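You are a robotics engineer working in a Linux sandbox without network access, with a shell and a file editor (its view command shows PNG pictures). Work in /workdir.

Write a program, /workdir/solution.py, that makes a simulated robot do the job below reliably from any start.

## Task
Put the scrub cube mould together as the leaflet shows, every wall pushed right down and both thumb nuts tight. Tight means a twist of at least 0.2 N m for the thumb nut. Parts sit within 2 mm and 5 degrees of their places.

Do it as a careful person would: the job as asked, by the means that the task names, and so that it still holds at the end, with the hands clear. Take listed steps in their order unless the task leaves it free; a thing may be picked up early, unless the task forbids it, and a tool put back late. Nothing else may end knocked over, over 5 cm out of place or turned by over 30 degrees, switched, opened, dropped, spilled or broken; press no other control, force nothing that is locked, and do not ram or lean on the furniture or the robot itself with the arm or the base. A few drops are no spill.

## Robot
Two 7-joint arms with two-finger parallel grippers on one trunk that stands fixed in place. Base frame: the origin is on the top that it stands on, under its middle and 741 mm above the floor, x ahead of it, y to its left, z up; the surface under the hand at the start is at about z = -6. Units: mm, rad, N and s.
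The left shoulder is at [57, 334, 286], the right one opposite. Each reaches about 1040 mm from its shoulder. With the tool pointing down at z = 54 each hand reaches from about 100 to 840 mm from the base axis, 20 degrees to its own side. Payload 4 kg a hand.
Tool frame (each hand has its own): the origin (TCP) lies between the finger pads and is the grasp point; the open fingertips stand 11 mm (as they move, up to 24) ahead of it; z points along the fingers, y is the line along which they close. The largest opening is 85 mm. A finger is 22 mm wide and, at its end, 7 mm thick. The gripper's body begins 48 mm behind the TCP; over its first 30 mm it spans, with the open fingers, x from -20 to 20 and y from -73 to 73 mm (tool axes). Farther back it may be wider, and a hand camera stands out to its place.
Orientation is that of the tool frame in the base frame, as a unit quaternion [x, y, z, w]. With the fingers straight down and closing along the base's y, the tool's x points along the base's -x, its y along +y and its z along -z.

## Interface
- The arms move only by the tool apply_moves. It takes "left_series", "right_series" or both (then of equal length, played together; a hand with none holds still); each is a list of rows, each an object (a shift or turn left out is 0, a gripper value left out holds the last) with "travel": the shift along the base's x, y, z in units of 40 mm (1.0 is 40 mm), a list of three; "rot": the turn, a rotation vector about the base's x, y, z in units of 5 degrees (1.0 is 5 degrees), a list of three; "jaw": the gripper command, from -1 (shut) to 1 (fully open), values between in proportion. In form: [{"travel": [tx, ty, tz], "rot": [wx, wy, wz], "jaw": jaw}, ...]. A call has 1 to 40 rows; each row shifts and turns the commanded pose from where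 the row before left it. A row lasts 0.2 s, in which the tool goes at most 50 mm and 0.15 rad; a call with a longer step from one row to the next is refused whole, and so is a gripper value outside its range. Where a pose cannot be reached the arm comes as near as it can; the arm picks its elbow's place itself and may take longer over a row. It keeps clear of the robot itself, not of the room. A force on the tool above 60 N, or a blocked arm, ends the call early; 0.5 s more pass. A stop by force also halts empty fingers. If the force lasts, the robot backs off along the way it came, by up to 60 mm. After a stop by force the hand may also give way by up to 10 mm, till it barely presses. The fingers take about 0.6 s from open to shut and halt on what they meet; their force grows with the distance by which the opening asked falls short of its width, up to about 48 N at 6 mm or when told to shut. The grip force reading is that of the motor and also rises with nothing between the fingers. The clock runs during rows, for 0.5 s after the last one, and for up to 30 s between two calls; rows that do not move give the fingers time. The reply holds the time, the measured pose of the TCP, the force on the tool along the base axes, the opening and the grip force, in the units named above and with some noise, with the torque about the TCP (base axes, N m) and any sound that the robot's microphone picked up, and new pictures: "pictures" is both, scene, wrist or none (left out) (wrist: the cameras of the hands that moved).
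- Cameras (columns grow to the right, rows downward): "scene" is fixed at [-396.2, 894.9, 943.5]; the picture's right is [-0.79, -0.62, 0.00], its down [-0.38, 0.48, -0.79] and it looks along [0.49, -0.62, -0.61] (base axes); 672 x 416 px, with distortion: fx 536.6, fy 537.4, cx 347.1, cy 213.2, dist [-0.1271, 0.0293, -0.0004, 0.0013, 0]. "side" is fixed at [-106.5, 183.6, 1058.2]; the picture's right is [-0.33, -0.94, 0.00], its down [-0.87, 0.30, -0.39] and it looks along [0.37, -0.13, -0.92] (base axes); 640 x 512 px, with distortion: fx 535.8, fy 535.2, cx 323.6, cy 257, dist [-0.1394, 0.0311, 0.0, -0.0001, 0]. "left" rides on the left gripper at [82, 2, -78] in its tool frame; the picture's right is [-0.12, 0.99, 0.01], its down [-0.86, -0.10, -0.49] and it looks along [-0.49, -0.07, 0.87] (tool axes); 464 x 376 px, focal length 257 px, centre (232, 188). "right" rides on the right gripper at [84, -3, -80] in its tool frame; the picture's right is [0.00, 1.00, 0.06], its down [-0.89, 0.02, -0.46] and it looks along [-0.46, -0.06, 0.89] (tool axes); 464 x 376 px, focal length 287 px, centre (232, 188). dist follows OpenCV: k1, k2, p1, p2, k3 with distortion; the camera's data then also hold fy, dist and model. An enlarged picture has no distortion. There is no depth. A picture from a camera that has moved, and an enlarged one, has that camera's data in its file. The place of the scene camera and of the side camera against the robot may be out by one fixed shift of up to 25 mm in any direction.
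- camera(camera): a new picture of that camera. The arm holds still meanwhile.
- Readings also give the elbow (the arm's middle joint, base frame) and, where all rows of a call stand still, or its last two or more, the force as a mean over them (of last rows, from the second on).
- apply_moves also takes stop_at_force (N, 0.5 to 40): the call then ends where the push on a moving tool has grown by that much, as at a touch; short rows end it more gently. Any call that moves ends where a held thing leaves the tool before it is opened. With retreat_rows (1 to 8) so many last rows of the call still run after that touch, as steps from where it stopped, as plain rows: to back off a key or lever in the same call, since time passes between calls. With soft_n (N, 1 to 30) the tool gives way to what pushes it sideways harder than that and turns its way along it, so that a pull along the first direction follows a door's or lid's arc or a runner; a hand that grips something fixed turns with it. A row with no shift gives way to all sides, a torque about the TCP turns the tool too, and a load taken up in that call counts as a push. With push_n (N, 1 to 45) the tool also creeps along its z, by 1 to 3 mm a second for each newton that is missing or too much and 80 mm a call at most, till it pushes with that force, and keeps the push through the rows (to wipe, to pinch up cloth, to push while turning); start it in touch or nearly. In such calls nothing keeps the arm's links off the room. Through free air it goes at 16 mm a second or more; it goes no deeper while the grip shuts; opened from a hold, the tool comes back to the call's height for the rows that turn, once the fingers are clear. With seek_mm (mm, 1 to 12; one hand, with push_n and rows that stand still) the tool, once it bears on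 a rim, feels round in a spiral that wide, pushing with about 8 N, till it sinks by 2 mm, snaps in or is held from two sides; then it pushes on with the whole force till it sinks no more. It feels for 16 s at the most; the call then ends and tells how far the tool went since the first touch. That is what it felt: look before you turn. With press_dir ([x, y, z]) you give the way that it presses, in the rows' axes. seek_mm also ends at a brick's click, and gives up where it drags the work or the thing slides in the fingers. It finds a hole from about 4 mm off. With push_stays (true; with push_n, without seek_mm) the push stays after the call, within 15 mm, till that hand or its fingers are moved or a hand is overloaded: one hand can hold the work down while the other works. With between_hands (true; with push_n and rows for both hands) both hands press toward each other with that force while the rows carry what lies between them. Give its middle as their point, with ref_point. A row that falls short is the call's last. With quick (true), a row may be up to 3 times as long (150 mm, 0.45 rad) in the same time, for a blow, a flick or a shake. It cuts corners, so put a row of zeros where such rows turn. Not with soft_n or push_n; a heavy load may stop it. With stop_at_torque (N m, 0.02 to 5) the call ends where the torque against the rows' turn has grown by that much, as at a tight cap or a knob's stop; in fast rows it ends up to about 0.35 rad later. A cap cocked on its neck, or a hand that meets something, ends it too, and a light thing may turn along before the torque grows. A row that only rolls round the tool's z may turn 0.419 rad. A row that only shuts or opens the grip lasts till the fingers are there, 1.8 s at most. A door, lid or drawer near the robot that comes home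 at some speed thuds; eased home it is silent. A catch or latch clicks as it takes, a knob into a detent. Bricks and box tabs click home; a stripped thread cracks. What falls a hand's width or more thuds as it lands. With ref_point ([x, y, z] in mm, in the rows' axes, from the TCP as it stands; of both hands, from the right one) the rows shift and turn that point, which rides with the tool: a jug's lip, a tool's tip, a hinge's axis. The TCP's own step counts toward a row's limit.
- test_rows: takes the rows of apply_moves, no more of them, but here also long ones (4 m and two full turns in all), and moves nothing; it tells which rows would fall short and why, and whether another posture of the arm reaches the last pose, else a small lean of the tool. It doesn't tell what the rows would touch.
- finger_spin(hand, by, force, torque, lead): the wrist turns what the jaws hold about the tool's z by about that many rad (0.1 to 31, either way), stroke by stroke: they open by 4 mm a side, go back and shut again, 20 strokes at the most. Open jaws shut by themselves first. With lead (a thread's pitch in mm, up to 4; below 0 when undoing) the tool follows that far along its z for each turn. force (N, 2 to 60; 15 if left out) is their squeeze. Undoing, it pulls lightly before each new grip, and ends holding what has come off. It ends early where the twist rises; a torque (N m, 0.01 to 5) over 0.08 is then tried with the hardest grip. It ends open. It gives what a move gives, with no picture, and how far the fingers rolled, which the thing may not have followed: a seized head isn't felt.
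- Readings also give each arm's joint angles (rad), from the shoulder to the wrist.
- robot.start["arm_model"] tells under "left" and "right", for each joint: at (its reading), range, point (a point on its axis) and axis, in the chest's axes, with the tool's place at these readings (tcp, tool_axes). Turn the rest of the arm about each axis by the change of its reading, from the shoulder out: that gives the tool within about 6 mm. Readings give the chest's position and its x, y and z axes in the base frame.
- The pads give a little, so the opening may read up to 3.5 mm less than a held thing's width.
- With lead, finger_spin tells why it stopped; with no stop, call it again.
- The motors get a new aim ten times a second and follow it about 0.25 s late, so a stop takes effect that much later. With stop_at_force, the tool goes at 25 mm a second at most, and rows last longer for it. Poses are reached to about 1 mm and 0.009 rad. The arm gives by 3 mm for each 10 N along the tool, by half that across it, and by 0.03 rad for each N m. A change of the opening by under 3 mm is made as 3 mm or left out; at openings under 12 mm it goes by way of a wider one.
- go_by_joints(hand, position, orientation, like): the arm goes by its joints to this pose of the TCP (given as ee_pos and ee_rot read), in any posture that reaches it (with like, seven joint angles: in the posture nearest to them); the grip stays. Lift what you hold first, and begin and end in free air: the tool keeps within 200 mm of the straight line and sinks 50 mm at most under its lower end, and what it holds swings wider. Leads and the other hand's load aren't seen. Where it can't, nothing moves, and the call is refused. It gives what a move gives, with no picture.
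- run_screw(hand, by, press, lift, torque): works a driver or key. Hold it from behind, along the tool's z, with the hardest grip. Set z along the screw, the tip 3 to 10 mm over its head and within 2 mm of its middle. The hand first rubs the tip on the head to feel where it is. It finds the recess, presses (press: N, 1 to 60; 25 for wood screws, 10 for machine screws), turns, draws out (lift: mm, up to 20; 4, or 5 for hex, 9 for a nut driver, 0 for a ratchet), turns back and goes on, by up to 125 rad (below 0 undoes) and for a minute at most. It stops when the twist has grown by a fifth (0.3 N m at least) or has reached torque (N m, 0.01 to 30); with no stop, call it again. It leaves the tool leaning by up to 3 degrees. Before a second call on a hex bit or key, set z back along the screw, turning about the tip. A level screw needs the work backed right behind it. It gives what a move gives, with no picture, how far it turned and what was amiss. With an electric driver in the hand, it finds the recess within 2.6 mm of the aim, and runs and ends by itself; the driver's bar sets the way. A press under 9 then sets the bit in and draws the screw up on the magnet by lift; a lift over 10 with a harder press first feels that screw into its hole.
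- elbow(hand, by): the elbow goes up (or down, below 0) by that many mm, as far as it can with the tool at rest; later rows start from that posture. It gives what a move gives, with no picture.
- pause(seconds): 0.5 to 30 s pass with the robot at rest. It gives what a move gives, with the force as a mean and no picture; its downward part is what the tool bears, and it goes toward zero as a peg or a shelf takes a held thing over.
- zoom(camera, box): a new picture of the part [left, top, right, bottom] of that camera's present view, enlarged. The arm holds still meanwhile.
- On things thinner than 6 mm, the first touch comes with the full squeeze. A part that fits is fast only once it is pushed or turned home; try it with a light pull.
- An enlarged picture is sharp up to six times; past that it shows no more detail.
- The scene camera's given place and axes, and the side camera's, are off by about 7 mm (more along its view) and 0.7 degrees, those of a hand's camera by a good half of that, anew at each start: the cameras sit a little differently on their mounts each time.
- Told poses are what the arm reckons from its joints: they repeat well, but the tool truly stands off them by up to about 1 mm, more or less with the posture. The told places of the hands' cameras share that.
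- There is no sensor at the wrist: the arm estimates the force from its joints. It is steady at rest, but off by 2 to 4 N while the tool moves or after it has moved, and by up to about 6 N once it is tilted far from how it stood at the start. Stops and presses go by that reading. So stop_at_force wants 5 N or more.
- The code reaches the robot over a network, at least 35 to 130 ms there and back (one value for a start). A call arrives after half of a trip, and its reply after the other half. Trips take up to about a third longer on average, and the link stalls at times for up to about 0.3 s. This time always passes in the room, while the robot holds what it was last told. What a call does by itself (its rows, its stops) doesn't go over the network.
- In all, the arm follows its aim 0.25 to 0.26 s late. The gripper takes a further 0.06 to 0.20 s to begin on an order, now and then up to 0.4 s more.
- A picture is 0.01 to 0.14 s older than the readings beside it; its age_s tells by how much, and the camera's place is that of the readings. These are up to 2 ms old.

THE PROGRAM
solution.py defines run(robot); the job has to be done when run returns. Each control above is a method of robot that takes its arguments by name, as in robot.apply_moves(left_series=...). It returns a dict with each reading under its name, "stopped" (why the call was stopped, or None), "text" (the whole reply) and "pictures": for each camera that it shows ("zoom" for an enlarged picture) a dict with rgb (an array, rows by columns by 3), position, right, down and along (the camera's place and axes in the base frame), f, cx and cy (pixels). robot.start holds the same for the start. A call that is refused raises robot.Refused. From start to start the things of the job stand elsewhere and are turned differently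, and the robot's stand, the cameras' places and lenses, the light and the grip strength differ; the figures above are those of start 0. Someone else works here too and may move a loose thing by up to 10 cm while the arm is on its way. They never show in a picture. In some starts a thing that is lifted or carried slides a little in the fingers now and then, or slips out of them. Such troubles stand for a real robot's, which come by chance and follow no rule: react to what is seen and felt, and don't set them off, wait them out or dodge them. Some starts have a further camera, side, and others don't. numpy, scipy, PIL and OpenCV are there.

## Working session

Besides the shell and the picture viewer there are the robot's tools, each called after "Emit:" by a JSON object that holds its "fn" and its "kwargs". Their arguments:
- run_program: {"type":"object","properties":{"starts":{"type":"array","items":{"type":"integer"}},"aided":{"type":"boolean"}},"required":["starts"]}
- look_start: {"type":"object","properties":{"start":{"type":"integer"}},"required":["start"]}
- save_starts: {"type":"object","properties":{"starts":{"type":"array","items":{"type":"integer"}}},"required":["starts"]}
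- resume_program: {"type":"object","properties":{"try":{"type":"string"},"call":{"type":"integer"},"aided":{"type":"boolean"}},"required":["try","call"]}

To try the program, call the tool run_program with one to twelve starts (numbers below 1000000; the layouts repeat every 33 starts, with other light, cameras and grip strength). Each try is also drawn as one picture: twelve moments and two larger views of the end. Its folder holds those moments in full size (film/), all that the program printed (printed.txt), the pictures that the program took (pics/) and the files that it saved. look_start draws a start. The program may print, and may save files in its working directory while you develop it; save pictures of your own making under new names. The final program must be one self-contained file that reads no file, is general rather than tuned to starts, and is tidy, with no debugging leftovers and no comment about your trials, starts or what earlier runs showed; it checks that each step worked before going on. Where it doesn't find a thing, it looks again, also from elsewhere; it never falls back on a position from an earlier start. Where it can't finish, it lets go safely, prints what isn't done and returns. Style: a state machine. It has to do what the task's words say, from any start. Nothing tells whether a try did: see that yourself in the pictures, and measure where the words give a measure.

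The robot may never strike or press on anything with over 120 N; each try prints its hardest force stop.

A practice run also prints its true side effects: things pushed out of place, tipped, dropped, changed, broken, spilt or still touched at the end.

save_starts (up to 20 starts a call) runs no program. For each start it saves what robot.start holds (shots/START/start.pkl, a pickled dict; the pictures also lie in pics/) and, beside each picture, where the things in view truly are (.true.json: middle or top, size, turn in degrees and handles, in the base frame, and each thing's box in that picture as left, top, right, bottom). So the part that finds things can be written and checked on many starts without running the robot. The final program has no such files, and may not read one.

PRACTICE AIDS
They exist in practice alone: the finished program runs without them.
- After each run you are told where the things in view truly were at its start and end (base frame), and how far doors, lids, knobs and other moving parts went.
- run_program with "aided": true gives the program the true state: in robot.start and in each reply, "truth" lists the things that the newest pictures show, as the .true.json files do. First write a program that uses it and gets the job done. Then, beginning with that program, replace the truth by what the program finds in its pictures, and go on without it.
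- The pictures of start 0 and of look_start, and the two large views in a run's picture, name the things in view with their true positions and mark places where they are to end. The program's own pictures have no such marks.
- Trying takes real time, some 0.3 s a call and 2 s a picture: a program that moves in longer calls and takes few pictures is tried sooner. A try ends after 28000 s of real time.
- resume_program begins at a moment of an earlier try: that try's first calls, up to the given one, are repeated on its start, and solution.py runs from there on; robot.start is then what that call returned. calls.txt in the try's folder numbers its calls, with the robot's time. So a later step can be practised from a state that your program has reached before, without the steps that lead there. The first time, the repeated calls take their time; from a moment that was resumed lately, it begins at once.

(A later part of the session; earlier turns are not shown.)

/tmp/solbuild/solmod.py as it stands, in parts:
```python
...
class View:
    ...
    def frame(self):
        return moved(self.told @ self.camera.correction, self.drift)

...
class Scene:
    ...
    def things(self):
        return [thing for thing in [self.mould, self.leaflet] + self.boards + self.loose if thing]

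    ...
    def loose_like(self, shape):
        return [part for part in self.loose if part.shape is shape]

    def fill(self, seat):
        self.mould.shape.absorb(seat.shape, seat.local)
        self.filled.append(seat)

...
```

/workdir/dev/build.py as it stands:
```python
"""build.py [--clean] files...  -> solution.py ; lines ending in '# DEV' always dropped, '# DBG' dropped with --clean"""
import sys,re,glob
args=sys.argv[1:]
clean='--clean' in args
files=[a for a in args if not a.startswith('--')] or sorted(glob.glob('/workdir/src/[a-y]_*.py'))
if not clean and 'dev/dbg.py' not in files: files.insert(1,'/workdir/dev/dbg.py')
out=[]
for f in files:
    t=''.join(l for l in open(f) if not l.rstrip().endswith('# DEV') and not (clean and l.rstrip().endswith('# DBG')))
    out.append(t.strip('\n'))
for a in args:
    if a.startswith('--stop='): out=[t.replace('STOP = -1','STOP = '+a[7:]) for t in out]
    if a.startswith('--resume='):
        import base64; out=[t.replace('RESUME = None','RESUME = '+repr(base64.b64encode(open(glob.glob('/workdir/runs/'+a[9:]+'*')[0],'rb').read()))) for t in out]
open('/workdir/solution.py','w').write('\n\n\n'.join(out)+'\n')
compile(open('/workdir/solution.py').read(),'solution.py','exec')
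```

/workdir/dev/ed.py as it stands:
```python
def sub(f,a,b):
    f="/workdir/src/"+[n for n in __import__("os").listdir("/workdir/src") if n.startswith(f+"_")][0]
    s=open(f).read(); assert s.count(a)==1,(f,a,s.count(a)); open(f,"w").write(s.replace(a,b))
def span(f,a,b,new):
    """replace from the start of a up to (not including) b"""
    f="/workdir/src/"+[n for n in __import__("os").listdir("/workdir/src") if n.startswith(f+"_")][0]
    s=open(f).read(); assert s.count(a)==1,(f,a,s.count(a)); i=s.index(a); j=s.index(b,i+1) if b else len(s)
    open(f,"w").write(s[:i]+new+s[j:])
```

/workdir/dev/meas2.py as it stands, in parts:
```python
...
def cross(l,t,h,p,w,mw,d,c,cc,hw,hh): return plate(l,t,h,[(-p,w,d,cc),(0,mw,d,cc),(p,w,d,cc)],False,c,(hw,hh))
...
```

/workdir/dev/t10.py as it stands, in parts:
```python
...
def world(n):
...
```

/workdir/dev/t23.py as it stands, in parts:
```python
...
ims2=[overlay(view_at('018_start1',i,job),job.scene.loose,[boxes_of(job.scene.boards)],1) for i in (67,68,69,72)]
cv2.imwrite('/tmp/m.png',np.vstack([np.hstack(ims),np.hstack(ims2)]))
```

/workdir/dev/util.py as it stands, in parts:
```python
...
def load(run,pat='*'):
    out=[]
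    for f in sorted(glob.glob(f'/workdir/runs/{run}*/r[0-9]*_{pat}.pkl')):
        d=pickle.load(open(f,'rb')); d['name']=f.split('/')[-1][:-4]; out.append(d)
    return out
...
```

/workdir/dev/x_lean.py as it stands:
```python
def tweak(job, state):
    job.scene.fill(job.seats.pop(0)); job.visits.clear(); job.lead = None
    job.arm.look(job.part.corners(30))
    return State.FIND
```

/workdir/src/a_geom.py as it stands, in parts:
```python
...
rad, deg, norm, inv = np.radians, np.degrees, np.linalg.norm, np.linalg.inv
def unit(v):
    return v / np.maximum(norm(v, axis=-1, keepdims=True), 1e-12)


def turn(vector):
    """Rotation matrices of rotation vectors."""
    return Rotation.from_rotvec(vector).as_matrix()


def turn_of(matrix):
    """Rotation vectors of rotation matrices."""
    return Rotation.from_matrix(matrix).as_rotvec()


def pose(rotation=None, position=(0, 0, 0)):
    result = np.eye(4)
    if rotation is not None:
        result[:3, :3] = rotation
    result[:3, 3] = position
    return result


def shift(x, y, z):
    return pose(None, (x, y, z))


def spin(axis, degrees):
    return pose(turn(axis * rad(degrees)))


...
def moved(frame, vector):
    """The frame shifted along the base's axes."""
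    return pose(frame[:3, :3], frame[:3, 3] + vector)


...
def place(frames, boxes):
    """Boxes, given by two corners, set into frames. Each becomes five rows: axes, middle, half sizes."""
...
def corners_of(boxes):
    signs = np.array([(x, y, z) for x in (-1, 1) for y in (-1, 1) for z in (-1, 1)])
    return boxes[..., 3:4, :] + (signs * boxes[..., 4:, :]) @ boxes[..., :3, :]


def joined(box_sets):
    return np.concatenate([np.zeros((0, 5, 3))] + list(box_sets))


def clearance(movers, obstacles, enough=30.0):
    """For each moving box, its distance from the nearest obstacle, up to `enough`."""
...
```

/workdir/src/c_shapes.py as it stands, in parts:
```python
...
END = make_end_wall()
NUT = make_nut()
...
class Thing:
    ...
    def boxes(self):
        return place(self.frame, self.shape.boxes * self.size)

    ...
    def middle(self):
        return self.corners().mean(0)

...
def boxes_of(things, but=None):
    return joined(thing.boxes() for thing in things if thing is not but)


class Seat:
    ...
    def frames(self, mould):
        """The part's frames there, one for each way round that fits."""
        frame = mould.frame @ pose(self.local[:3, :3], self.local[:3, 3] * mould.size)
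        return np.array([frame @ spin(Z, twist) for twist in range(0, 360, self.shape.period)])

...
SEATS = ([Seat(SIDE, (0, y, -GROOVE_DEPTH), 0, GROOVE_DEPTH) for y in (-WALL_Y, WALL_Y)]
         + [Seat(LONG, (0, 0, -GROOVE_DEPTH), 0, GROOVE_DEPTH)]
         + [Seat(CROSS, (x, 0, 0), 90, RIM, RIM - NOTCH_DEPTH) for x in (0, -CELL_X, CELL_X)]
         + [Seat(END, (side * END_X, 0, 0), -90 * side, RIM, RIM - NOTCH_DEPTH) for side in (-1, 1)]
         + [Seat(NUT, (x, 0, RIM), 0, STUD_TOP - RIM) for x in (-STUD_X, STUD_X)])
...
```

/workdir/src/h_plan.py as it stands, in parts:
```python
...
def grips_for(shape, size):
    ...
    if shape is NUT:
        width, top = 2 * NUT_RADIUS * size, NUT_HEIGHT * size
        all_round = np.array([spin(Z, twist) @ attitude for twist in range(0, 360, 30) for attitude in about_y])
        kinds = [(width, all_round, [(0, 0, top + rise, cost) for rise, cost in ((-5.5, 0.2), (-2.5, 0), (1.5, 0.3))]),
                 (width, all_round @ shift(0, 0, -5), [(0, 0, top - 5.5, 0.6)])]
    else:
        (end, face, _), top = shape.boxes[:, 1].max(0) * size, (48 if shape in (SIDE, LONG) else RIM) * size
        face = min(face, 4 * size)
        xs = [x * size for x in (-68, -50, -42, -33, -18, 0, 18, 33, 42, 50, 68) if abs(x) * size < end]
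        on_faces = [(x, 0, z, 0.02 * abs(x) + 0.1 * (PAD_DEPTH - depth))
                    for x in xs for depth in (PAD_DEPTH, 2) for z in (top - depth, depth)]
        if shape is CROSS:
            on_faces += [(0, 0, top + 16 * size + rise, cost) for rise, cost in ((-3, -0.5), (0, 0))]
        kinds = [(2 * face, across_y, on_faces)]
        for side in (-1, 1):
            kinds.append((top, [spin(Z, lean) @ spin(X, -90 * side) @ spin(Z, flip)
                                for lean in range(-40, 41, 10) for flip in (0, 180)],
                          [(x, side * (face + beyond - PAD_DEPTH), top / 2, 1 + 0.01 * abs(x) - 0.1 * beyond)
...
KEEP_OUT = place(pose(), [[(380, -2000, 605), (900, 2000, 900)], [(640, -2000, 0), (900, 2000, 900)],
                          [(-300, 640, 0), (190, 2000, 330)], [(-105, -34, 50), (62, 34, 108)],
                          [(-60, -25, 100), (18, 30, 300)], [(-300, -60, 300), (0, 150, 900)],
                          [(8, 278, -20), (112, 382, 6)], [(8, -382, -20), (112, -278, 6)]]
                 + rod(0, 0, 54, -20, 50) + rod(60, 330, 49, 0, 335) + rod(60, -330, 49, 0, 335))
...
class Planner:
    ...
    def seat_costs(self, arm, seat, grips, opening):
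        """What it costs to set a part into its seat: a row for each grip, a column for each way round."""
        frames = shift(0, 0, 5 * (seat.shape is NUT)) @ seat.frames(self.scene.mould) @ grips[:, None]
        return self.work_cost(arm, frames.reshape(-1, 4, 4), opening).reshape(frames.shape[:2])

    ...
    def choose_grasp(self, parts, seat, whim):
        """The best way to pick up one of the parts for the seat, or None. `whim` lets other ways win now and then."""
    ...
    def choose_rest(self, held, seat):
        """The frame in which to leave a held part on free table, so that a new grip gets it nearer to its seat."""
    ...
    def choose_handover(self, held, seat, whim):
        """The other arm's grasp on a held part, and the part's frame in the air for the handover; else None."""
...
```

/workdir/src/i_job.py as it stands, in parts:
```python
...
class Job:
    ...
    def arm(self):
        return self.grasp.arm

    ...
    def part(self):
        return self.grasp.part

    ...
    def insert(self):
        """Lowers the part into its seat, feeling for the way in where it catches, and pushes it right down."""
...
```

```bash
cd /workdir/dev
cat > t25.py <<'E'
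"""quasi-static drops -> /tmp/drops.pkl"""
from t10 import *
def settle(part,obs,rng):
    b=part.shape.boxes*part.size; v=np.prod(np.abs(b[:,1]-b[:,0]),1); com=(b.mean(1)*v[:,None]).sum(0)/v.sum()
    F=part.frame@shift(*com); b=b-com
    obs=obs[clearance(obs,place(F,[[(-200,-200,-200),(200,200,200)]]))<1]
    for it in range(260):
        s=2.5 if it<200 else .6; n=60
        G=np.tile(F,(n,1,1)); k=rng.random((n,1))
        G[:,:3,:3]=turn(rng.normal(size=(n,3))*[1,.5,.15]@F[:3,:3].T*s*.04*k)@F[:3,:3]
        G[:,:3,3]+=(rng.normal(size=(n,3))*[.5,.5,.5]-[0,0,.2])*s*k
        G[0]=moved(F,-1.5*Z); G[1]=F
        c=clearance(place(G,b),obs,1).min(1)
        if c[0]>=0: F=G[0]; continue
        e=G[:,2,3]+.35*norm(G[:,:2,3]-F[:2,3],axis=1)*(it>100)+20*np.maximum(-c,0); e[1]+=.25*(it<100)
        F=G[e.argmin()]
    part.frame=F@shift(*-com)
def setup(n,k):
    J=world(n); S=J.scene
    for seat in SEATS[:k]:
        S.fill(seat)
        if S.loose_like(seat.shape): S.loose.remove(S.loose_like(seat.shape)[0])
    return J,(S.loose_like(SEATS[k].shape) or [None])[0]
def drop(i):
    rng=np.random.default_rng(i); n=i%33; k=int(rng.integers(10)); J,part=setup(n,k); S=J.scene
    if part is None or len(S.boards)<2: return None
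    u=rng.random(); t=0 if u<.55 else rng.random() if u<.9 else 1
    goal=SEATS[k].frames(S.mould)[0]; A=part.frame
    R=turn(turn_of(goal[:3,:3]@A[:3,:3].T)*t)@A[:3,:3]; p=A[:3,3]+(goal[:3,3]-A[:3,3])*t+rng.normal(size=3)*6; p[2]=95
    part.frame=pose(R,p)@spin(X,rng.normal()*(50 if part.shape is NUT else 12))@spin(Z,rng.normal()*5)
    settle(part,joined([KEEP_OUT,place(pose(),[[(-500,-2000,-100),(900,2000,S.table)]]),boxes_of(S.things(),part)]),rng)
    return i,n,k,t,part.frame
if __name__=='__main__':
    pickle.dump([d for d in Pool(2).map(drop,range(130)) if d],open('/workdir/dev/drops.pkl','wb'))
E
cat > t26.py <<'E'
from t25 import *
D=pickle.load(open('/workdir/dev/drops.pkl','rb'))
def ev(d):
    i,n,k,t,F=d; J,part=setup(n,k); part.frame=F; P=J.planner; seat=SEATS[k]
    g=P.choose_grasp([part],seat,0); r='NONE'
    if g:
        J.scene.loose.remove(part); g.arm.load,g.arm.hold=part,inv(g.grip); r='ok'
        if not np.isfinite(P.seat_costs(g.arm,seat,g.grip[None],g.opening)).any():
            r='hand' if part.shape not in (END,NUT) and P.choose_handover(g,seat,0) else 'lay'
            if r=='lay':
                try: P.choose_rest(g,seat)
                except Trouble: r='NOREST'
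    return r,f'{i}:{part.shape.kind[:4]} t{t:.1f} up{F[2,2]:.1f} z{part.middle()[2]-J.scene.table:.0f}'
if __name__=='__main__':
    sel=[d for d in D if len(sys.argv)<2 or str(d[0]) in sys.argv[1:]]
    R=Pool(2).map(ev,sel,1); print(Counter(r for r,_ in R))
    for k in ('hand','lay','NOREST','NONE'): print(k,'; '.join(s for r,s in R if r==k))
E
time python t25.py; time timeout 500 python t26.py
```

```text
Counter({'ok': 66, 'lay': 17, 'hand': 14, 'NONE': 11, 'NOREST': 2})
hand 6:cros t0.0 up-0.0 z20; 14:side t0.0 up0.0 z22; 23:side t0.1 up0.4 z22; 38:long t0.0 up0.3 z15; 40:cros t0.9 up-0.0 z59; 56:cros t0.0 up-0.4 z16; 61:cros t0.7 up-0.0 z14; 62:cros t0.8 up-0.1 z57; 88:cros t0.7 up0.0 z2; 102:cros t0.8 up0.0 z57; 111:cros t0.0 up0.0 z20; 113:long t0.0 up0.3 z16; 119:cros t0.8 up-0.0 z62; 125:cros t0.0 up0.0 z19
lay 12:end  t1.0 up0.6 z57; 13:thum t0.8 up-0.0 z12; 16:cros t0.0 up0.3 z19; 32:thum t0.4 up-0.0 z13; 46:cros t0.0 up0.3 z20; 53:end  t0.3 up0.6 z10; 55:thum t0.2 up0.0 z12; 67:end  t0.0 up0.0 z21; 70:end  t0.3 up0.7 z14; 73:thum t0.0 up0.0 z20; 84:end  t1.0 up1.0 z58; 90:end  t0.5 up-0.0 z21; 95:cros t1.0 up0.4 z66; 100:end  t0.3 up0.0 z39; 101:cros t0.0 up0.5 z15; 126:cros t1.0 up0.0 z59; 127:cros t0.0 up0.0 z21
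NOREST 28:end  t0.8 up-1.0 z42; 80:thum t0.0 up-1.0 z16
NONE 7:thum t0.8 up0.8 z29; 37:side t0.1 up0.4 z21; 60:side t0.0 up-0.5 z15; 65:side t0.0 up0.6 z17; 69:side t0.0 up0.8 z27; 99:thum t0.5 up0.0 z30; 105:long t1.0 up0.7 z34; 108:side t0.1 up0.8 z33; 112:side t0.8 up0.5 z15; 121:long t0.0 up0.4 z18; 124:thum t1.0 up0.5 z29
real	0m15.538s
user	0m27.067s
sys	0m2.204s

real	2m33.956s
user	4m23.995s
sys	0m34.091s
```

```bash
cd /workdir/dev && cat > /tmp/e.py <<'E'
import sys; sys.path.insert(0,'/workdir/dev')
from ed import *
sub('h','''        xs = [x * size for x in (-68, -50, -42, -33, -18, 0, 18, 33, 42, 50, 68) if abs(x) * size < end]
''','''        xs = [x * size for x in (18, 33, 42, 50, 68) if x * size < end - 5] + [end - 4, end + 4]
        xs += [0] + [-x for x in xs]
''')
E
python /tmp/e.py; time python t26.py 37 60 65 69 105 108 112 121 28 80 16 46 95 101 126 127; cat > t27.py <<'E'
from t26 import *
ims=[]
for i,n,k,t,F in D:
    if str(i) not in sys.argv[1:]: continue
    J,part=setup(n,k); part.frame=F; S=J.scene; c=part.middle(); d=unit(F[:3,0]*(1,1,0)); e=np.cross(Z,d); pair=[]
    for ax,ay in ((d,-e),(e,-Z)):
        im=np.full((240 if ax is d else 150,380,3),255,np.uint8)
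        for th in S.boards+[S.mould]+[p for p in S.loose if p is not part]+[part]:
            if norm(th.middle()-c)>190: continue
            for cs in corners_of(th.boxes()):
                u=np.c_[(cs-c)@ax,(cs-c)@ay]*1.7+(190,im.shape[0]/2); cv2.polylines(im,[cv2.convexHull(np.int32(u))],True,(0,0,255) if th is part else (160,60,0) if th in S.loose else (120,120,120))
        pair.append(im)
    im=np.vstack(pair); cv2.putText(im,str(i),(5,20),0,.7,(0,0,0)); ims.append(im)
cv2.imwrite('/tmp/m.png',np.hstack(ims))
E
python t27.py 37 60 65 69 121
```

```text
Counter({'NONE': 7, 'lay': 5, 'NOREST': 2, 'hand': 2})
hand 37:side t0.1 up0.4 z21; 127:cros t0.0 up0.0 z21
lay 16:cros t0.0 up0.3 z19; 46:cros t0.0 up0.3 z20; 95:cros t1.0 up0.4 z66; 101:cros t0.0 up0.5 z15; 126:cros t1.0 up0.0 z59
NOREST 28:end  t0.8 up-1.0 z42; 80:thum t0.0 up-1.0 z16
NONE 60:side t0.0 up-0.5 z15; 65:side t0.0 up0.6 z17; 69:side t0.0 up0.8 z27; 105:long t1.0 up0.7 z34; 108:side t0.1 up0.8 z33; 112:side t0.8 up0.5 z15; 121:long t0.0 up0.4 z18
real	0m54.979s
user	1m24.969s
sys	0m13.534s
```

View /tmp/m.png

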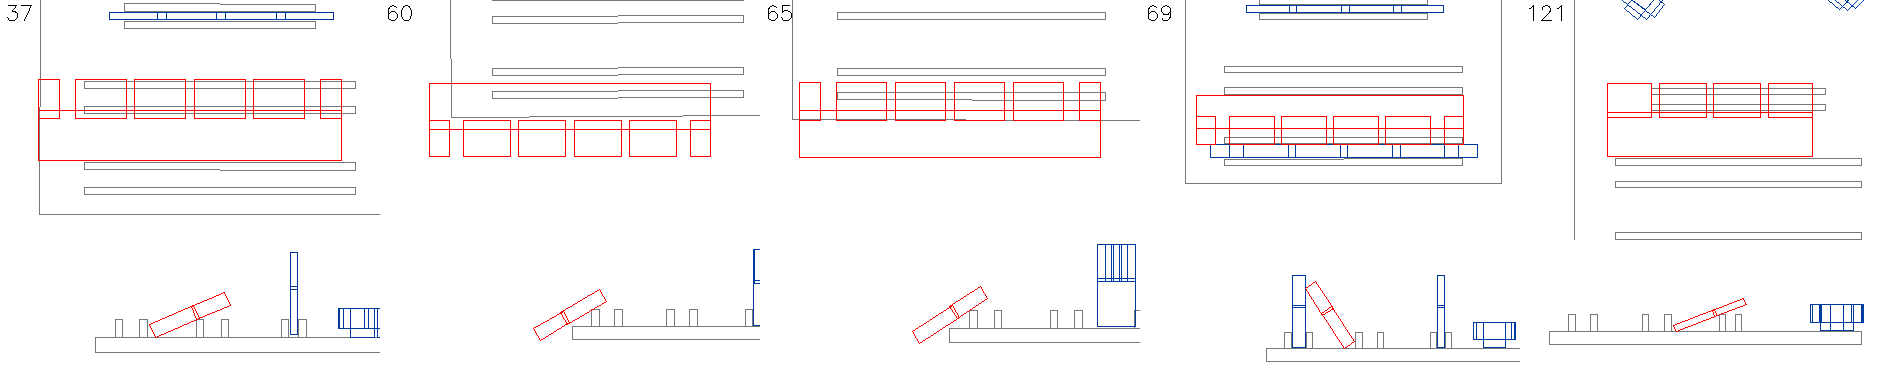

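```bash
cd /workdir && python dev/build.py && wc -l src/*.py
```

```text
  115 src/a_geom.py
   84 src/b_kin.py
  281 src/c_shapes.py
  259 src/d_vision.py
  138 src/e_search.py
  207 src/f_arms.py
  128 src/g_scene.py
  262 src/h_plan.py
  460 src/i_job.py
 1934 total
```

```bash
cd /workdir && cat src/i_job.py
```

```text
from h_plan import *  # DEV


# ----------------------------------------------------------- state machine

# Where each hand takes its overview from: x, y, yaw and lean.
STATIONS = {"left": [(270, 20, 0, -25), (240, -10, 100, 10), (295, 190, 100, 10), (240, 390, 100, 10)],
            "right": [(240, -440, -100, 10), (295, -240, -100, 10), (330, -240, -10, -20), (240, -40, -100, 10)]}
# The views of the base that calibrate a camera: yaw from the way to the shoulder, lean and distance.
CALIBRATION_VIEWS = [(70, -5, 200), (35, -20, 230), (0, 25, 210), (-35, 10, 330), (-70, -5, 200)]
STILL = {"travel": [0, 0, 0]}
HELD = (0.4, 0.5, 0.4), (0.5, 0.3, 0.5)     # doubt of a held part's place along the tool's axes, in mm and degrees
SLID = (4, 0.6, 6), (0.6, 6, 0.6)           # the same where it may have slid between the pads
TIGHT, TIGHTEST = 0.2, 0.5                  # N m: the twist that is asked for, and the most that a nut is given
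PITCH = 1.0
BEARING = 3.0       # mm by which the hand bears down on a nut while it turns it
PATIENCE = 8        # how often one step may take the same detour

State = Enum("State", "START SURVEY CALIBRATE FIND INSPECT PICK LAY_DOWN HAND_OVER CARRY WATCH REFIND ALIGN "
                      "INSERT REGRIP SCREW TIGHTEN CHECK RECOVER FINISH GIVE_UP DONE")
DETOURS = (State.RECOVER, State.WATCH, State.REFIND, State.LAY_DOWN, State.HAND_OVER)


class Job:
    """Each state is a method of its name, which returns the next state or raises Trouble."""

    def __init__(self, robot):
        self.link = Link(robot)
        self.arms = [Arm(self.link, name) for name in HANDS]
        self.scene = Scene()
        self.planner = Planner(self.arms, self.scene)
        self.seats = list(SEATS)            # those still empty; the first is being filled
        self.calibrated = False
        self.overview, self.visited = [], []    # the survey's pictures, and the places in them already inspected
        self.lead = None                    # a place that needs a close look
        self.grasp = None                   # the last grasp that was tried
        self.way_round = 0                  # which of the seat's frames the held part goes to
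        self.on_stud = False                # whether a nut that is not tight yet has been set on its stud
        self.square, self.stroke = None, 0  # the tool frame in the middle of a stroke on a nut, and the stroke's angle
        self.visits = Counter()             # how often each state has been entered in this step

    def run(self, state=State.START):
        while state is not State.DONE:
            checkpoint(self, state)  # DBG
            self.visits[state] += 1
            if state in DETOURS and self.visits[state] > PATIENCE:
                state = State.GIVE_UP
            try:
                state = getattr(self, state.name.lower())()
            except Trouble as trouble:
                print(f"{state.name.lower()}: {trouble}")
                note("TROUBLE", trouble)  # DBG
                state = State.DONE if state is State.GIVE_UP else State.RECOVER

    @property
    def troubles(self):
        return self.visits[State.RECOVER]

    @property
    def arm(self):
        return self.grasp.arm

    @property
    def part(self):
        return self.grasp.part

    @property
    def seat(self):
        return self.seats[0]

    @property
    def height(self):
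        """How high the part stands over its seat."""
        return self.part.frame[2, 3] - self.seat.frames(self.scene.mould)[0, 2, 3]

    @property
    def proof(self):
        """The twist that shows a nut to be tight. The allowance for noise shrinks where the fingers cannot reach it."""
        return TIGHT + 0.1 * 0.8 ** max(self.visits[State.SCREW] - 2, 0)

    def missing(self):
        """The shapes of which fewer parts are known than are needed."""
        needed = [seat.shape for seat in self.seats]
        return [shape for shape in PARTS if len(self.scene.loose_like(shape)) < needed.count(shape)]

    # ---- finding

    def start(self):
        for arm in self.arms:
            arm.glide(tool_down((min(arm.tool[0, 3], 300), arm.tool[1, 3], 250)), step=45)
        return State.SURVEY

    def survey(self):
        """Pictures of the whole table, from other places each time that something has gone wrong."""
        self.overview, self.visited = [], []
        for arm in self.arms:
            self.planner.park(self.planner.other(arm))
            arm.set_jaws(WIDE_OPEN)
            views = []
            for station in STATIONS[arm.name]:
                tries = station + CHANCE.normal(0, (15, 25, 12, 5), (30, 4)) * np.linspace(self.troubles > 0, 2, 30)[:, None]
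                q, good = arm.postures([tool_down((x, y, 270), yaw, lean) for x, y, yaw, lean in tries])
                good &= arm.airy(q, self.planner.obstacles(arm))
                if good.any():
                    self.planner.travel(arm, q[good][0])
                    views.append(arm.look())
            if views and not self.calibrated:
                arm.camera.balance_white(views)
            self.overview += views
        self.scene.find_leaflet(self.overview)
        if not self.calibrated:
            return State.CALIBRATE
        self.scene.refind(self.scene.mould, self.overview)
        return State.FIND

    def calibrate(self):
        """Measures the bare base, and on it each hand's camera."""
        scene = self.scene
        base = scene.mould = scene.find_flat(make_base(), self.overview, (0.95, 1.05))
        sizes, views = [], []
        for arm in self.arms[::-1]:
            self.planner.park(self.planner.other(arm))
            to_shoulder = heading(arm.kinematics.shoulder - base.middle())
            for yaw, lean, distance in CALIBRATION_VIEWS:
                q, angles, _ = arm.vantages(base.frame[:3, 3], distance, self.planner.obstacles(arm, floor=CLUTTER))
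                if len(q):
                    off = np.abs((angles - (to_shoulder - yaw * arm.side, lean, 0) + 180) % 360 - 180)
                    self.planner.travel(arm, q[(off @ (1, 3, 2)).argmin()])
                    views.append(arm.look(base.points()))
            own = [view for view in views if view.camera is arm.camera]
            if len(own) < 3 or not scene.calibrate(own):
                raise Trouble("the base has not been found")
            sizes.append(base.size)
            note("cal", arm.name, base.size * 1000, base.frame[:3, 3], arm.camera.correction[:3, 3])  # DBG
        scene.size = base.size = np.mean(sizes)
        for arm in self.arms:
            own = [view for view in views if view.camera is arm.camera]
            fit(base, own, Belief(base, 2, (0.1, 0.1, 1)), (2, 1), size_doubt=1e-5)
        scene.table = base.frame[2, 3] - BASE_HEIGHT * scene.size
        scene.boards = [scene.find_flat(shape, self.overview, [scene.size]) for shape in BOARDS]
        note("leaflet", scene.leaflet.frame[:3, 3], "boards", *[b.middle() for b in scene.boards], "table", scene.table)  # DBG
        self.calibrated = True
        return State.FIND

    def find(self):
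        """Decides where to look next, until the parts are known."""
        if self.lead is None and self.overview and self.missing() and len(self.visited) < 6:
            for guess in self.scene.candidates(self.missing()[0], self.overview, 40):
                if all(norm(guess.middle() - place) > 40 for place in self.visited):
                    self.lead = guess.middle()
                    break
        if self.lead is not None:
            return State.INSPECT
        if self.scene.loose_like(self.seat.shape):
            return State.PICK
        if self.overview:
            self.overview = []
            raise Trouble(f"no {self.seat.shape.kind} has been found")
        return State.SURVEY

    def inspect(self):
        place_, self.lead = self.lead, None
        self.visited.append(place_)
        note("inspect", place_)  # DBG
        views = self.planner.views_of(self.arms[int(place_[1] < 0)], place_[None], 260, 120, 3)
        self.scene.update(views, self.missing())
        return State.FIND

    # ---- fetching

    def withdraw(self, arm):
        """Takes a hand up out of the work: straight up with a load, else open and back along the fingers."""
        tool = arm.tool
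        lowest = corners_of(arm.body(arm.joints))[..., 2].min()
        if lowest < self.scene.table + CARRY_HEIGHT - 3:
            if arm.load:
                arm.glide(moved(tool, 20 * Z), step=6)
            elif self.grasp and arm.opening < self.grasp.opening - 3:
                arm.set_jaws(self.grasp.opening)
            goal = moved(tool, (self.scene.table + CARRY_HEIGHT - lowest) * Z) if arm.load else self.planner.standoff(tool)
            arm.glide(goal)

    def take(self, grasp, mm=1.5, degrees=1.5, back=0.0):
        """Goes to a part whose place is known so well, has a last look at it and closes the fingers on it."""
        arm, part = grasp.arm, grasp.part
        arm.set_jaws(WIDE_OPEN)
        self.planner.go(arm, self.planner.standoff(part.frame @ grasp.grip @ shift(0, 0, -back)))
        other = self.planner.other(arm)
        blockers = [boxes_of(self.scene.things(), but=part), hand_at(other.tool, other.opening)]
        before = part.frame  # DBG
        support = fit(part, [arm.look(part.corners(5))], Belief(part, mm, degrees), (2 + mm, 3, 2, 1), blockers)
        note("last look", support.share, support.tried, part.frame[:3, 3] - before[:3, 3], gap(part.frame, before)[1])  # DBG
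        if support.share < 0.6:
            raise Trouble(f"the {part.shape.kind} is not where it was")
        arm.set_jaws(grasp.opening)
        arm.glide(part.frame @ grasp.grip @ shift(0, 0, -35))
        if arm.feel(part.frame @ grasp.grip, force=12) and gap(arm.tool, part.frame @ grasp.grip)[0] > 3:
            raise Trouble(f"the fingers have met something on their way to the {part.shape.kind}")
        arm.set_jaws(0)
        if abs(arm.opening - grasp.width) > 2.5:
            arm.set_jaws(grasp.opening)
            raise Trouble(f"the fingers have not closed on the {part.shape.kind}")
        arm.load, arm.hold = part, inv(grasp.grip)

    def pick(self):
        self.overview = []
        parts = self.scene.loose_like(self.seat.shape)
        self.grasp = self.planner.choose_grasp(parts, self.seat, 0.3 * self.troubles)
        part = self.grasp.part if self.grasp else parts[0]
        self.lead = part.middle()
        self.scene.loose.remove(part)
        if not self.grasp:
            raise Trouble(f"no grip reaches the {part.shape.kind}")
        note("grasp", part.shape.kind, self.arm.name, self.grasp.cost, part.middle(), "grip", self.grasp.grip[:3, 3], self.grasp.grip[:3, 2], self.grasp.opening)  # DBG
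        self.planner.park(self.planner.other(self.arm))
        self.take(self.grasp)
        self.lead = None
        self.withdraw(self.arm)
        return State.CARRY

    def lay_down(self):
        """Leaves the part on the table, for a new grip."""
        arm = self.arm
        down = self.planner.choose_rest(self.grasp, self.seat) @ inv(arm.hold)
        self.planner.park(self.planner.other(arm))
        self.planner.go(arm, moved(down, CARRY_HEIGHT * Z))
        arm.feel(moved(down, -10 * Z), force=8)
        self.part.frame, arm.load = arm.tool @ arm.hold, None
        note("laid", arm.tool[:3, 3] - down[:3, 3], self.part.middle(), "up", self.part.frame[2, 2])  # DBG
        self.lead = self.part.middle()
        self.withdraw(arm)
        return State.FIND

    def hand_over(self):
        """Passes a plate to the other hand, in a grip that suits its seat."""
        held = self.grasp
        handover = self.planner.choose_handover(held, self.seat, 0.3 * self.troubles)
        if not handover:
            return State.LAY_DOWN
        grasp, frame = handover
        note("handover", grasp.cost, grasp.grip[:3, 3], grasp.grip[:3, 2], grasp.opening, frame[:3, 3], (frame @ grasp.grip)[:3, 2])  # DBG
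        self.planner.park(grasp.arm)
        self.planner.go(held.arm, frame @ inv(held.arm.hold))
        held.part.frame = held.arm.tool @ held.arm.hold
        self.take(grasp, 4, 4, STANDOFF)
        self.grasp, held.arm.load = grasp, None
        held.arm.set_jaws(held.opening)
        held.arm.glide(held.arm.tool @ shift(0, 0, -2 * STANDOFF), step=12)
        return State.CARRY

    # ---- fitting

    def over_seat(self, height):
        """The tool frame that has the held part so high over its seat."""
        return moved(self.seat.frames(self.scene.mould)[self.way_round], height * Z) @ inv(self.arm.hold)

    def carry(self):
        arm, planner = self.arm, self.planner
        costs = planner.seat_costs(arm, self.seat, self.grasp.grip[None], self.grasp.opening)[0]
        if not np.isfinite(costs).any():
            return State.LAY_DOWN if self.part.shape in (END, NUT) else State.HAND_OVER
        frames = self.seat.frames(self.scene.mould)
        self.way_round = (costs + 0.2 * arm.effort(arm.postures(frames @ inv(arm.hold))[0])).argmin()
        high = self.over_seat(self.scene.table + CARRY_HEIGHT - frames[0, 2, 3] + 5)
        planner.park(planner.other(arm))
        planner.go(arm, high)
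        return State.WATCH if self.visits[State.INSERT] > self.visits[State.WATCH] else State.ALIGN

    def watch(self):
        """Shows the part to the free hand, which sees how it lies in the fingers."""
        arm, part, viewer = self.arm, self.part, self.planner.other(self.arm)
        self.withdraw(arm)
        q, good = arm.postures([tool_down((320, 90 * arm.side, 190), yaw) for yaw in (-20, 0, 20, 160, 180, 200)])
        good &= arm.airy(q, self.planner.obstacles(arm))
        self.planner.travel(arm, q[(arm.effort(q) + 99 * ~good).argmin()])
        part.frame = arm.tool @ arm.hold
        views = self.planner.views_of(viewer, part.corners(), 300, 80, 2)
        support = fit(part, views, Belief(part, *SLID, arm.tool), (10, 6, 3, 1.5, 1), [hand_at(arm.tool, arm.opening)])
        g = inv(arm.tool) @ part.frame @ self.grasp.grip  # DBG
        note("watch", support.share, support.tried, "slid", g[:3, 3].round(1), deg(turn_of(g[:3, :3])).round(1))  # DBG
        if support.share > 0.6:
            arm.hold = inv(arm.tool) @ part.frame
        return State.CARRY

    def refind(self):
        """Looks for the mould, which is not where it was."""
        self.withdraw(self.arm)
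        self.scene.refind(self.scene.mould, self.planner.views_of(self.arm, self.scene.mould.corners(), 330, 220, 3))
        return State.CARRY

    def align(self):
        """Brings the part to just over its seat, fitting it and the mould in one picture until they are in line."""
        scene, arm, part, watched = self.scene, self.arm, self.part, self.visits[State.WATCH]
        for _ in range(4):
            part.frame = arm.tool @ arm.hold
            view = arm.look(np.concatenate([part.corners(8), self.seat.part_in(scene.mould).corners(30)]))
            if scene.follow(scene.mould, [view], [part.boxes()]).share < 0.45:
                return State.REFIND
            loose = Thing(part.shape, part.frame, part.size)
            share = fit(loose, [view], Belief(part, *SLID, arm.tool), (9, 6, 3, 1.5, 1)).share
            held = fit(part, [view], Belief(part, *HELD, arm.tool), (2, 1)).share
            apart = norm(view.project(loose.points()) - view.project(part.points()), axis=1) * view.grain(part.points())
            slide = apart[view.sees(part.points())].max(initial=0) * (share > held - 0.03)
            e, g = inv(self.seat.frames(scene.mould)[self.way_round]) @ part.frame, inv(arm.tool) @ loose.frame @ inv(arm.hold)  # DBG
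            note("align", held, share, slide, "off", e[:3, 3].round(1), deg(turn_of(e[:3, :3])).round(1), "slid", g[:3, 3].round(1), deg(turn_of(g[:3, :3])).round(1), "mould", scene.mould.frame[:3, 3].round(1))  # DBG
            if slide > 2.5 + 2 * watched or held < 0.55 - 0.15 * watched:
                arm.hold = inv(arm.tool) @ (loose if share > held + 0.1 else part).frame
                return State.WATCH
            arm.hold = inv(arm.tool) @ part.frame
            goal = self.over_seat(self.seat.entry * part.size + 5)
            distance, angle = gap(arm.tool, goal)
            if distance < 1.5 and angle < 0.8:
                break
            arm.glide(goal, step=15)
        return State.INSERT

    def press(self, force, **options):
        """Pushes the held part down. Returns how high over its seat it has stayed."""
        self.arm.play([STILL] * 8, push_n=force, press_dir=[0, 0, -1], **options)
        self.part.frame = self.arm.tool @ self.arm.hold
        note("pushed", self.arm.tool[:3, 3] - self.over_seat(0)[:3, 3], options)  # DBG
        return self.height

    def insert(self):
        """Lowers the part into its seat, feeling for the way in where it catches, and pushes it right down."""
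        arm, entry = self.arm, self.seat.entry * self.part.size
        arm.feel(self.over_seat(entry + 1), self.over_seat(-1), force=10, step=2)
        self.part.frame = arm.tool @ arm.hold
        note("touch", arm.tool[:3, 3] - self.over_seat(0)[:3, 3])  # DBG
        if arm.opening < self.grasp.width / 2:
            raise Trouble(f"the {self.part.shape.kind} has slipped out of the fingers")
        if self.part.shape is NUT:
            if self.height > entry - 3 and self.press(8, seek_mm=4) > entry - 3:
                raise Trouble("the nut has not gone onto its stud")
            self.on_stud = True
            return State.REGRIP
        caught = 0.7 * self.seat.last_catch
        if self.height > caught and self.press(15, seek_mm=5) > caught:
            raise Trouble(f"the {self.part.shape.kind} has not gone in")
        self.press(min(28 + 8 * self.troubles, 45))
        return State.CHECK

    def regrip(self):
        """Leaves the nut on its stud and takes it again from straight above."""
        if self.release_and_look()[0] > STUD_TOP - RIM:
            self.on_stud, self.lead = False, self.part.middle()
            raise Trouble("the nut has not stayed on its stud")
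        self.part.frame = self.seat.part_in(self.scene.mould, self.height).frame
        self.grasp, self.stroke = self.planner.choose_spin(self.part, self.seat)
        self.planner.park(self.planner.other(self.arm))
        self.take(self.grasp, 1.5, 0.05)
        return State.SCREW

    def twist(self, stroke, rate, torque):
        """Takes the nut anew and turns it at `rate` degrees a row, bearing down so that the mould does not turn along.

        Returns how far the wrist has gone, and whether a twist of `torque` has stopped it.
        """
        arm, start = self.arm, self.square @ spin(Z, -stroke / 2)
        arm.set_jaws(self.grasp.width + 8)
        arm.glide(start)
        arm.set_jaws(0)
        if abs(arm.opening - self.grasp.width) > 2.5:
            raise Trouble("the fingers have not closed on the nut")
        down, up = ({"travel": [0, 0, way * BEARING / 80]} for way in (-1, 1))
        rows = [down] * 2 + [{"rot": [0, 0, -rate / 5]}] * round(stroke / rate) + [up] * 2
        stopped = arm.play(rows, stop_at_torque=torque)
        if stopped or torque != TIGHTEST:  # DBG
            note("twist", torque, bool(stopped), round(gap(start, arm.tool)[1]), (arm.tool - self.square)[:3, 3].round(1))  # DBG
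        return gap(start, arm.tool)[1], "torque" in (stopped or "")

    def screw(self):
        """Runs the nut down its thread, feeling for the end of it over the last turns."""
        self.arm.load, self.square = None, self.seat.frames(self.scene.mould)[0] @ self.grasp.grip
        free, stops = 360 * (self.height - 1.5) / PITCH, 0
        note("stroke", self.stroke, self.height)  # DBG
        for _ in range(int(360 * (self.height / PITCH + 4) / self.stroke)):
            angle, stopped = self.twist(self.stroke, 6, TIGHTEST if free > 0 else self.proof)
            free, stops = free - angle, stopped * (stops + 1)
            if stops == 2:
                break
        return State.TIGHTEN

    def tighten(self):
        """Twists the nut as tight as the fingers can without dragging the mould round, then measures the twist."""
        arm, mould, stops = self.arm, self.scene.mould, 0
        for _ in range(7):
            stops += self.twist(20, 1.5, TIGHTEST)[1]
            before = mould.frame
            if stops == 3 or self.scene.follow(mould, [arm.look()], []).share < 0.4 or gap(before, mould.frame)[1] > 2:
                note("stops", stops, gap(before, mould.frame))  # DBG
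                break
        if stops < 3 and sum(self.twist(12, 1, self.proof)[1] for _ in range(4)) < 3:
            raise Trouble("the nut is not tight yet")
        return State.CHECK

    def release_and_look(self):
        """Lets go. Returns how far the part is seen to be from its seat (mm and degrees)."""
        part, mould, height = self.part, self.scene.mould, max(self.height, 0)
        self.arm.load = None
        self.withdraw(self.arm)
        part.frame = self.seat.part_in(mould, height).frame
        views = self.planner.views_of(self.arm, part.corners(), 240, 100, 2)
        self.scene.refind(mould, views, [part.boxes()])
        leaning = [Thing(part.shape, self.seat.part_in(mould, height).frame @ spin(X, lean), part.size) for lean in (0, -7, 7)]
        shares = [fit(guess, views, Belief(guess, 3, 3), (5, 3, 2, 1), [mould.boxes()]).share for guess in leaning]
        share, part.frame = max(shares), leaning[np.argmax(shares)].frame
        note("check", part.shape.kind, share, (inv(self.seat.frames(mould)[0]) @ part.frame)[:3, 3].round(1), part.offset_from(self.seat.frames(mould)[0])[1], "mould", mould.frame[:3, 3].round(1), heading(mould.frame[:3, 0]))  # DBG
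        return part.offset_from(self.seat.frames(mould)[0]) if share > 0.5 else (np.inf, np.inf)

    def check(self):
        """Sees that the part sits right down by itself. A wall may lean in its groove until others cross it."""
        distance, angle = self.release_and_look()
        if distance > 4 or angle > 10 or self.height > 1.2:
            self.lead = None if self.on_stud else self.part.middle()
            raise Trouble(f"the {self.part.shape.kind} does not sit in its place")
        self.scene.fill(self.seats.pop(0))
        self.on_stud = False
        self.visits.clear()
        return State.FIND if self.seats else State.FINISH

    # ---- endings

    def recover(self):
        """Gets the hands clear, and goes on from what they still hold."""
        self.link.call("pause", seconds=1.0)
        for arm in self.arms:
            if self.on_stud:
                arm.load = None
            elif arm.load and arm.opening < self.grasp.width / 2:
                arm.load, self.lead = None, np.r_[arm.tool[:2, 3], self.scene.table + 25]
            self.withdraw(arm)
        if not self.calibrated:
            return State.SURVEY
        if self.on_stud:
            return State.REGRIP
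        if self.grasp and self.arm.load:
            return State.CARRY
        return State.FIND if self.seats else State.FINISH

    def finish(self):
        for arm in (self.planner.other(self.arm), self.arm):
            self.planner.park(arm)
        print("The mould is put together and both nuts are tight.")
        return State.DONE

    def give_up(self):
        """Says what is left, and sets down on free table what a hand still holds."""
        print("Not done:", ", ".join(seat.shape.kind for seat in self.seats) or "parking the hands")
        if self.grasp and self.arm.load:
            self.lay_down()
        for arm in self.arms:
            self.withdraw(arm)
        return State.DONE


def run(robot):
    if RESUME:  # DBG
        return resume(robot)  # DBG
    Job(robot).run()
```

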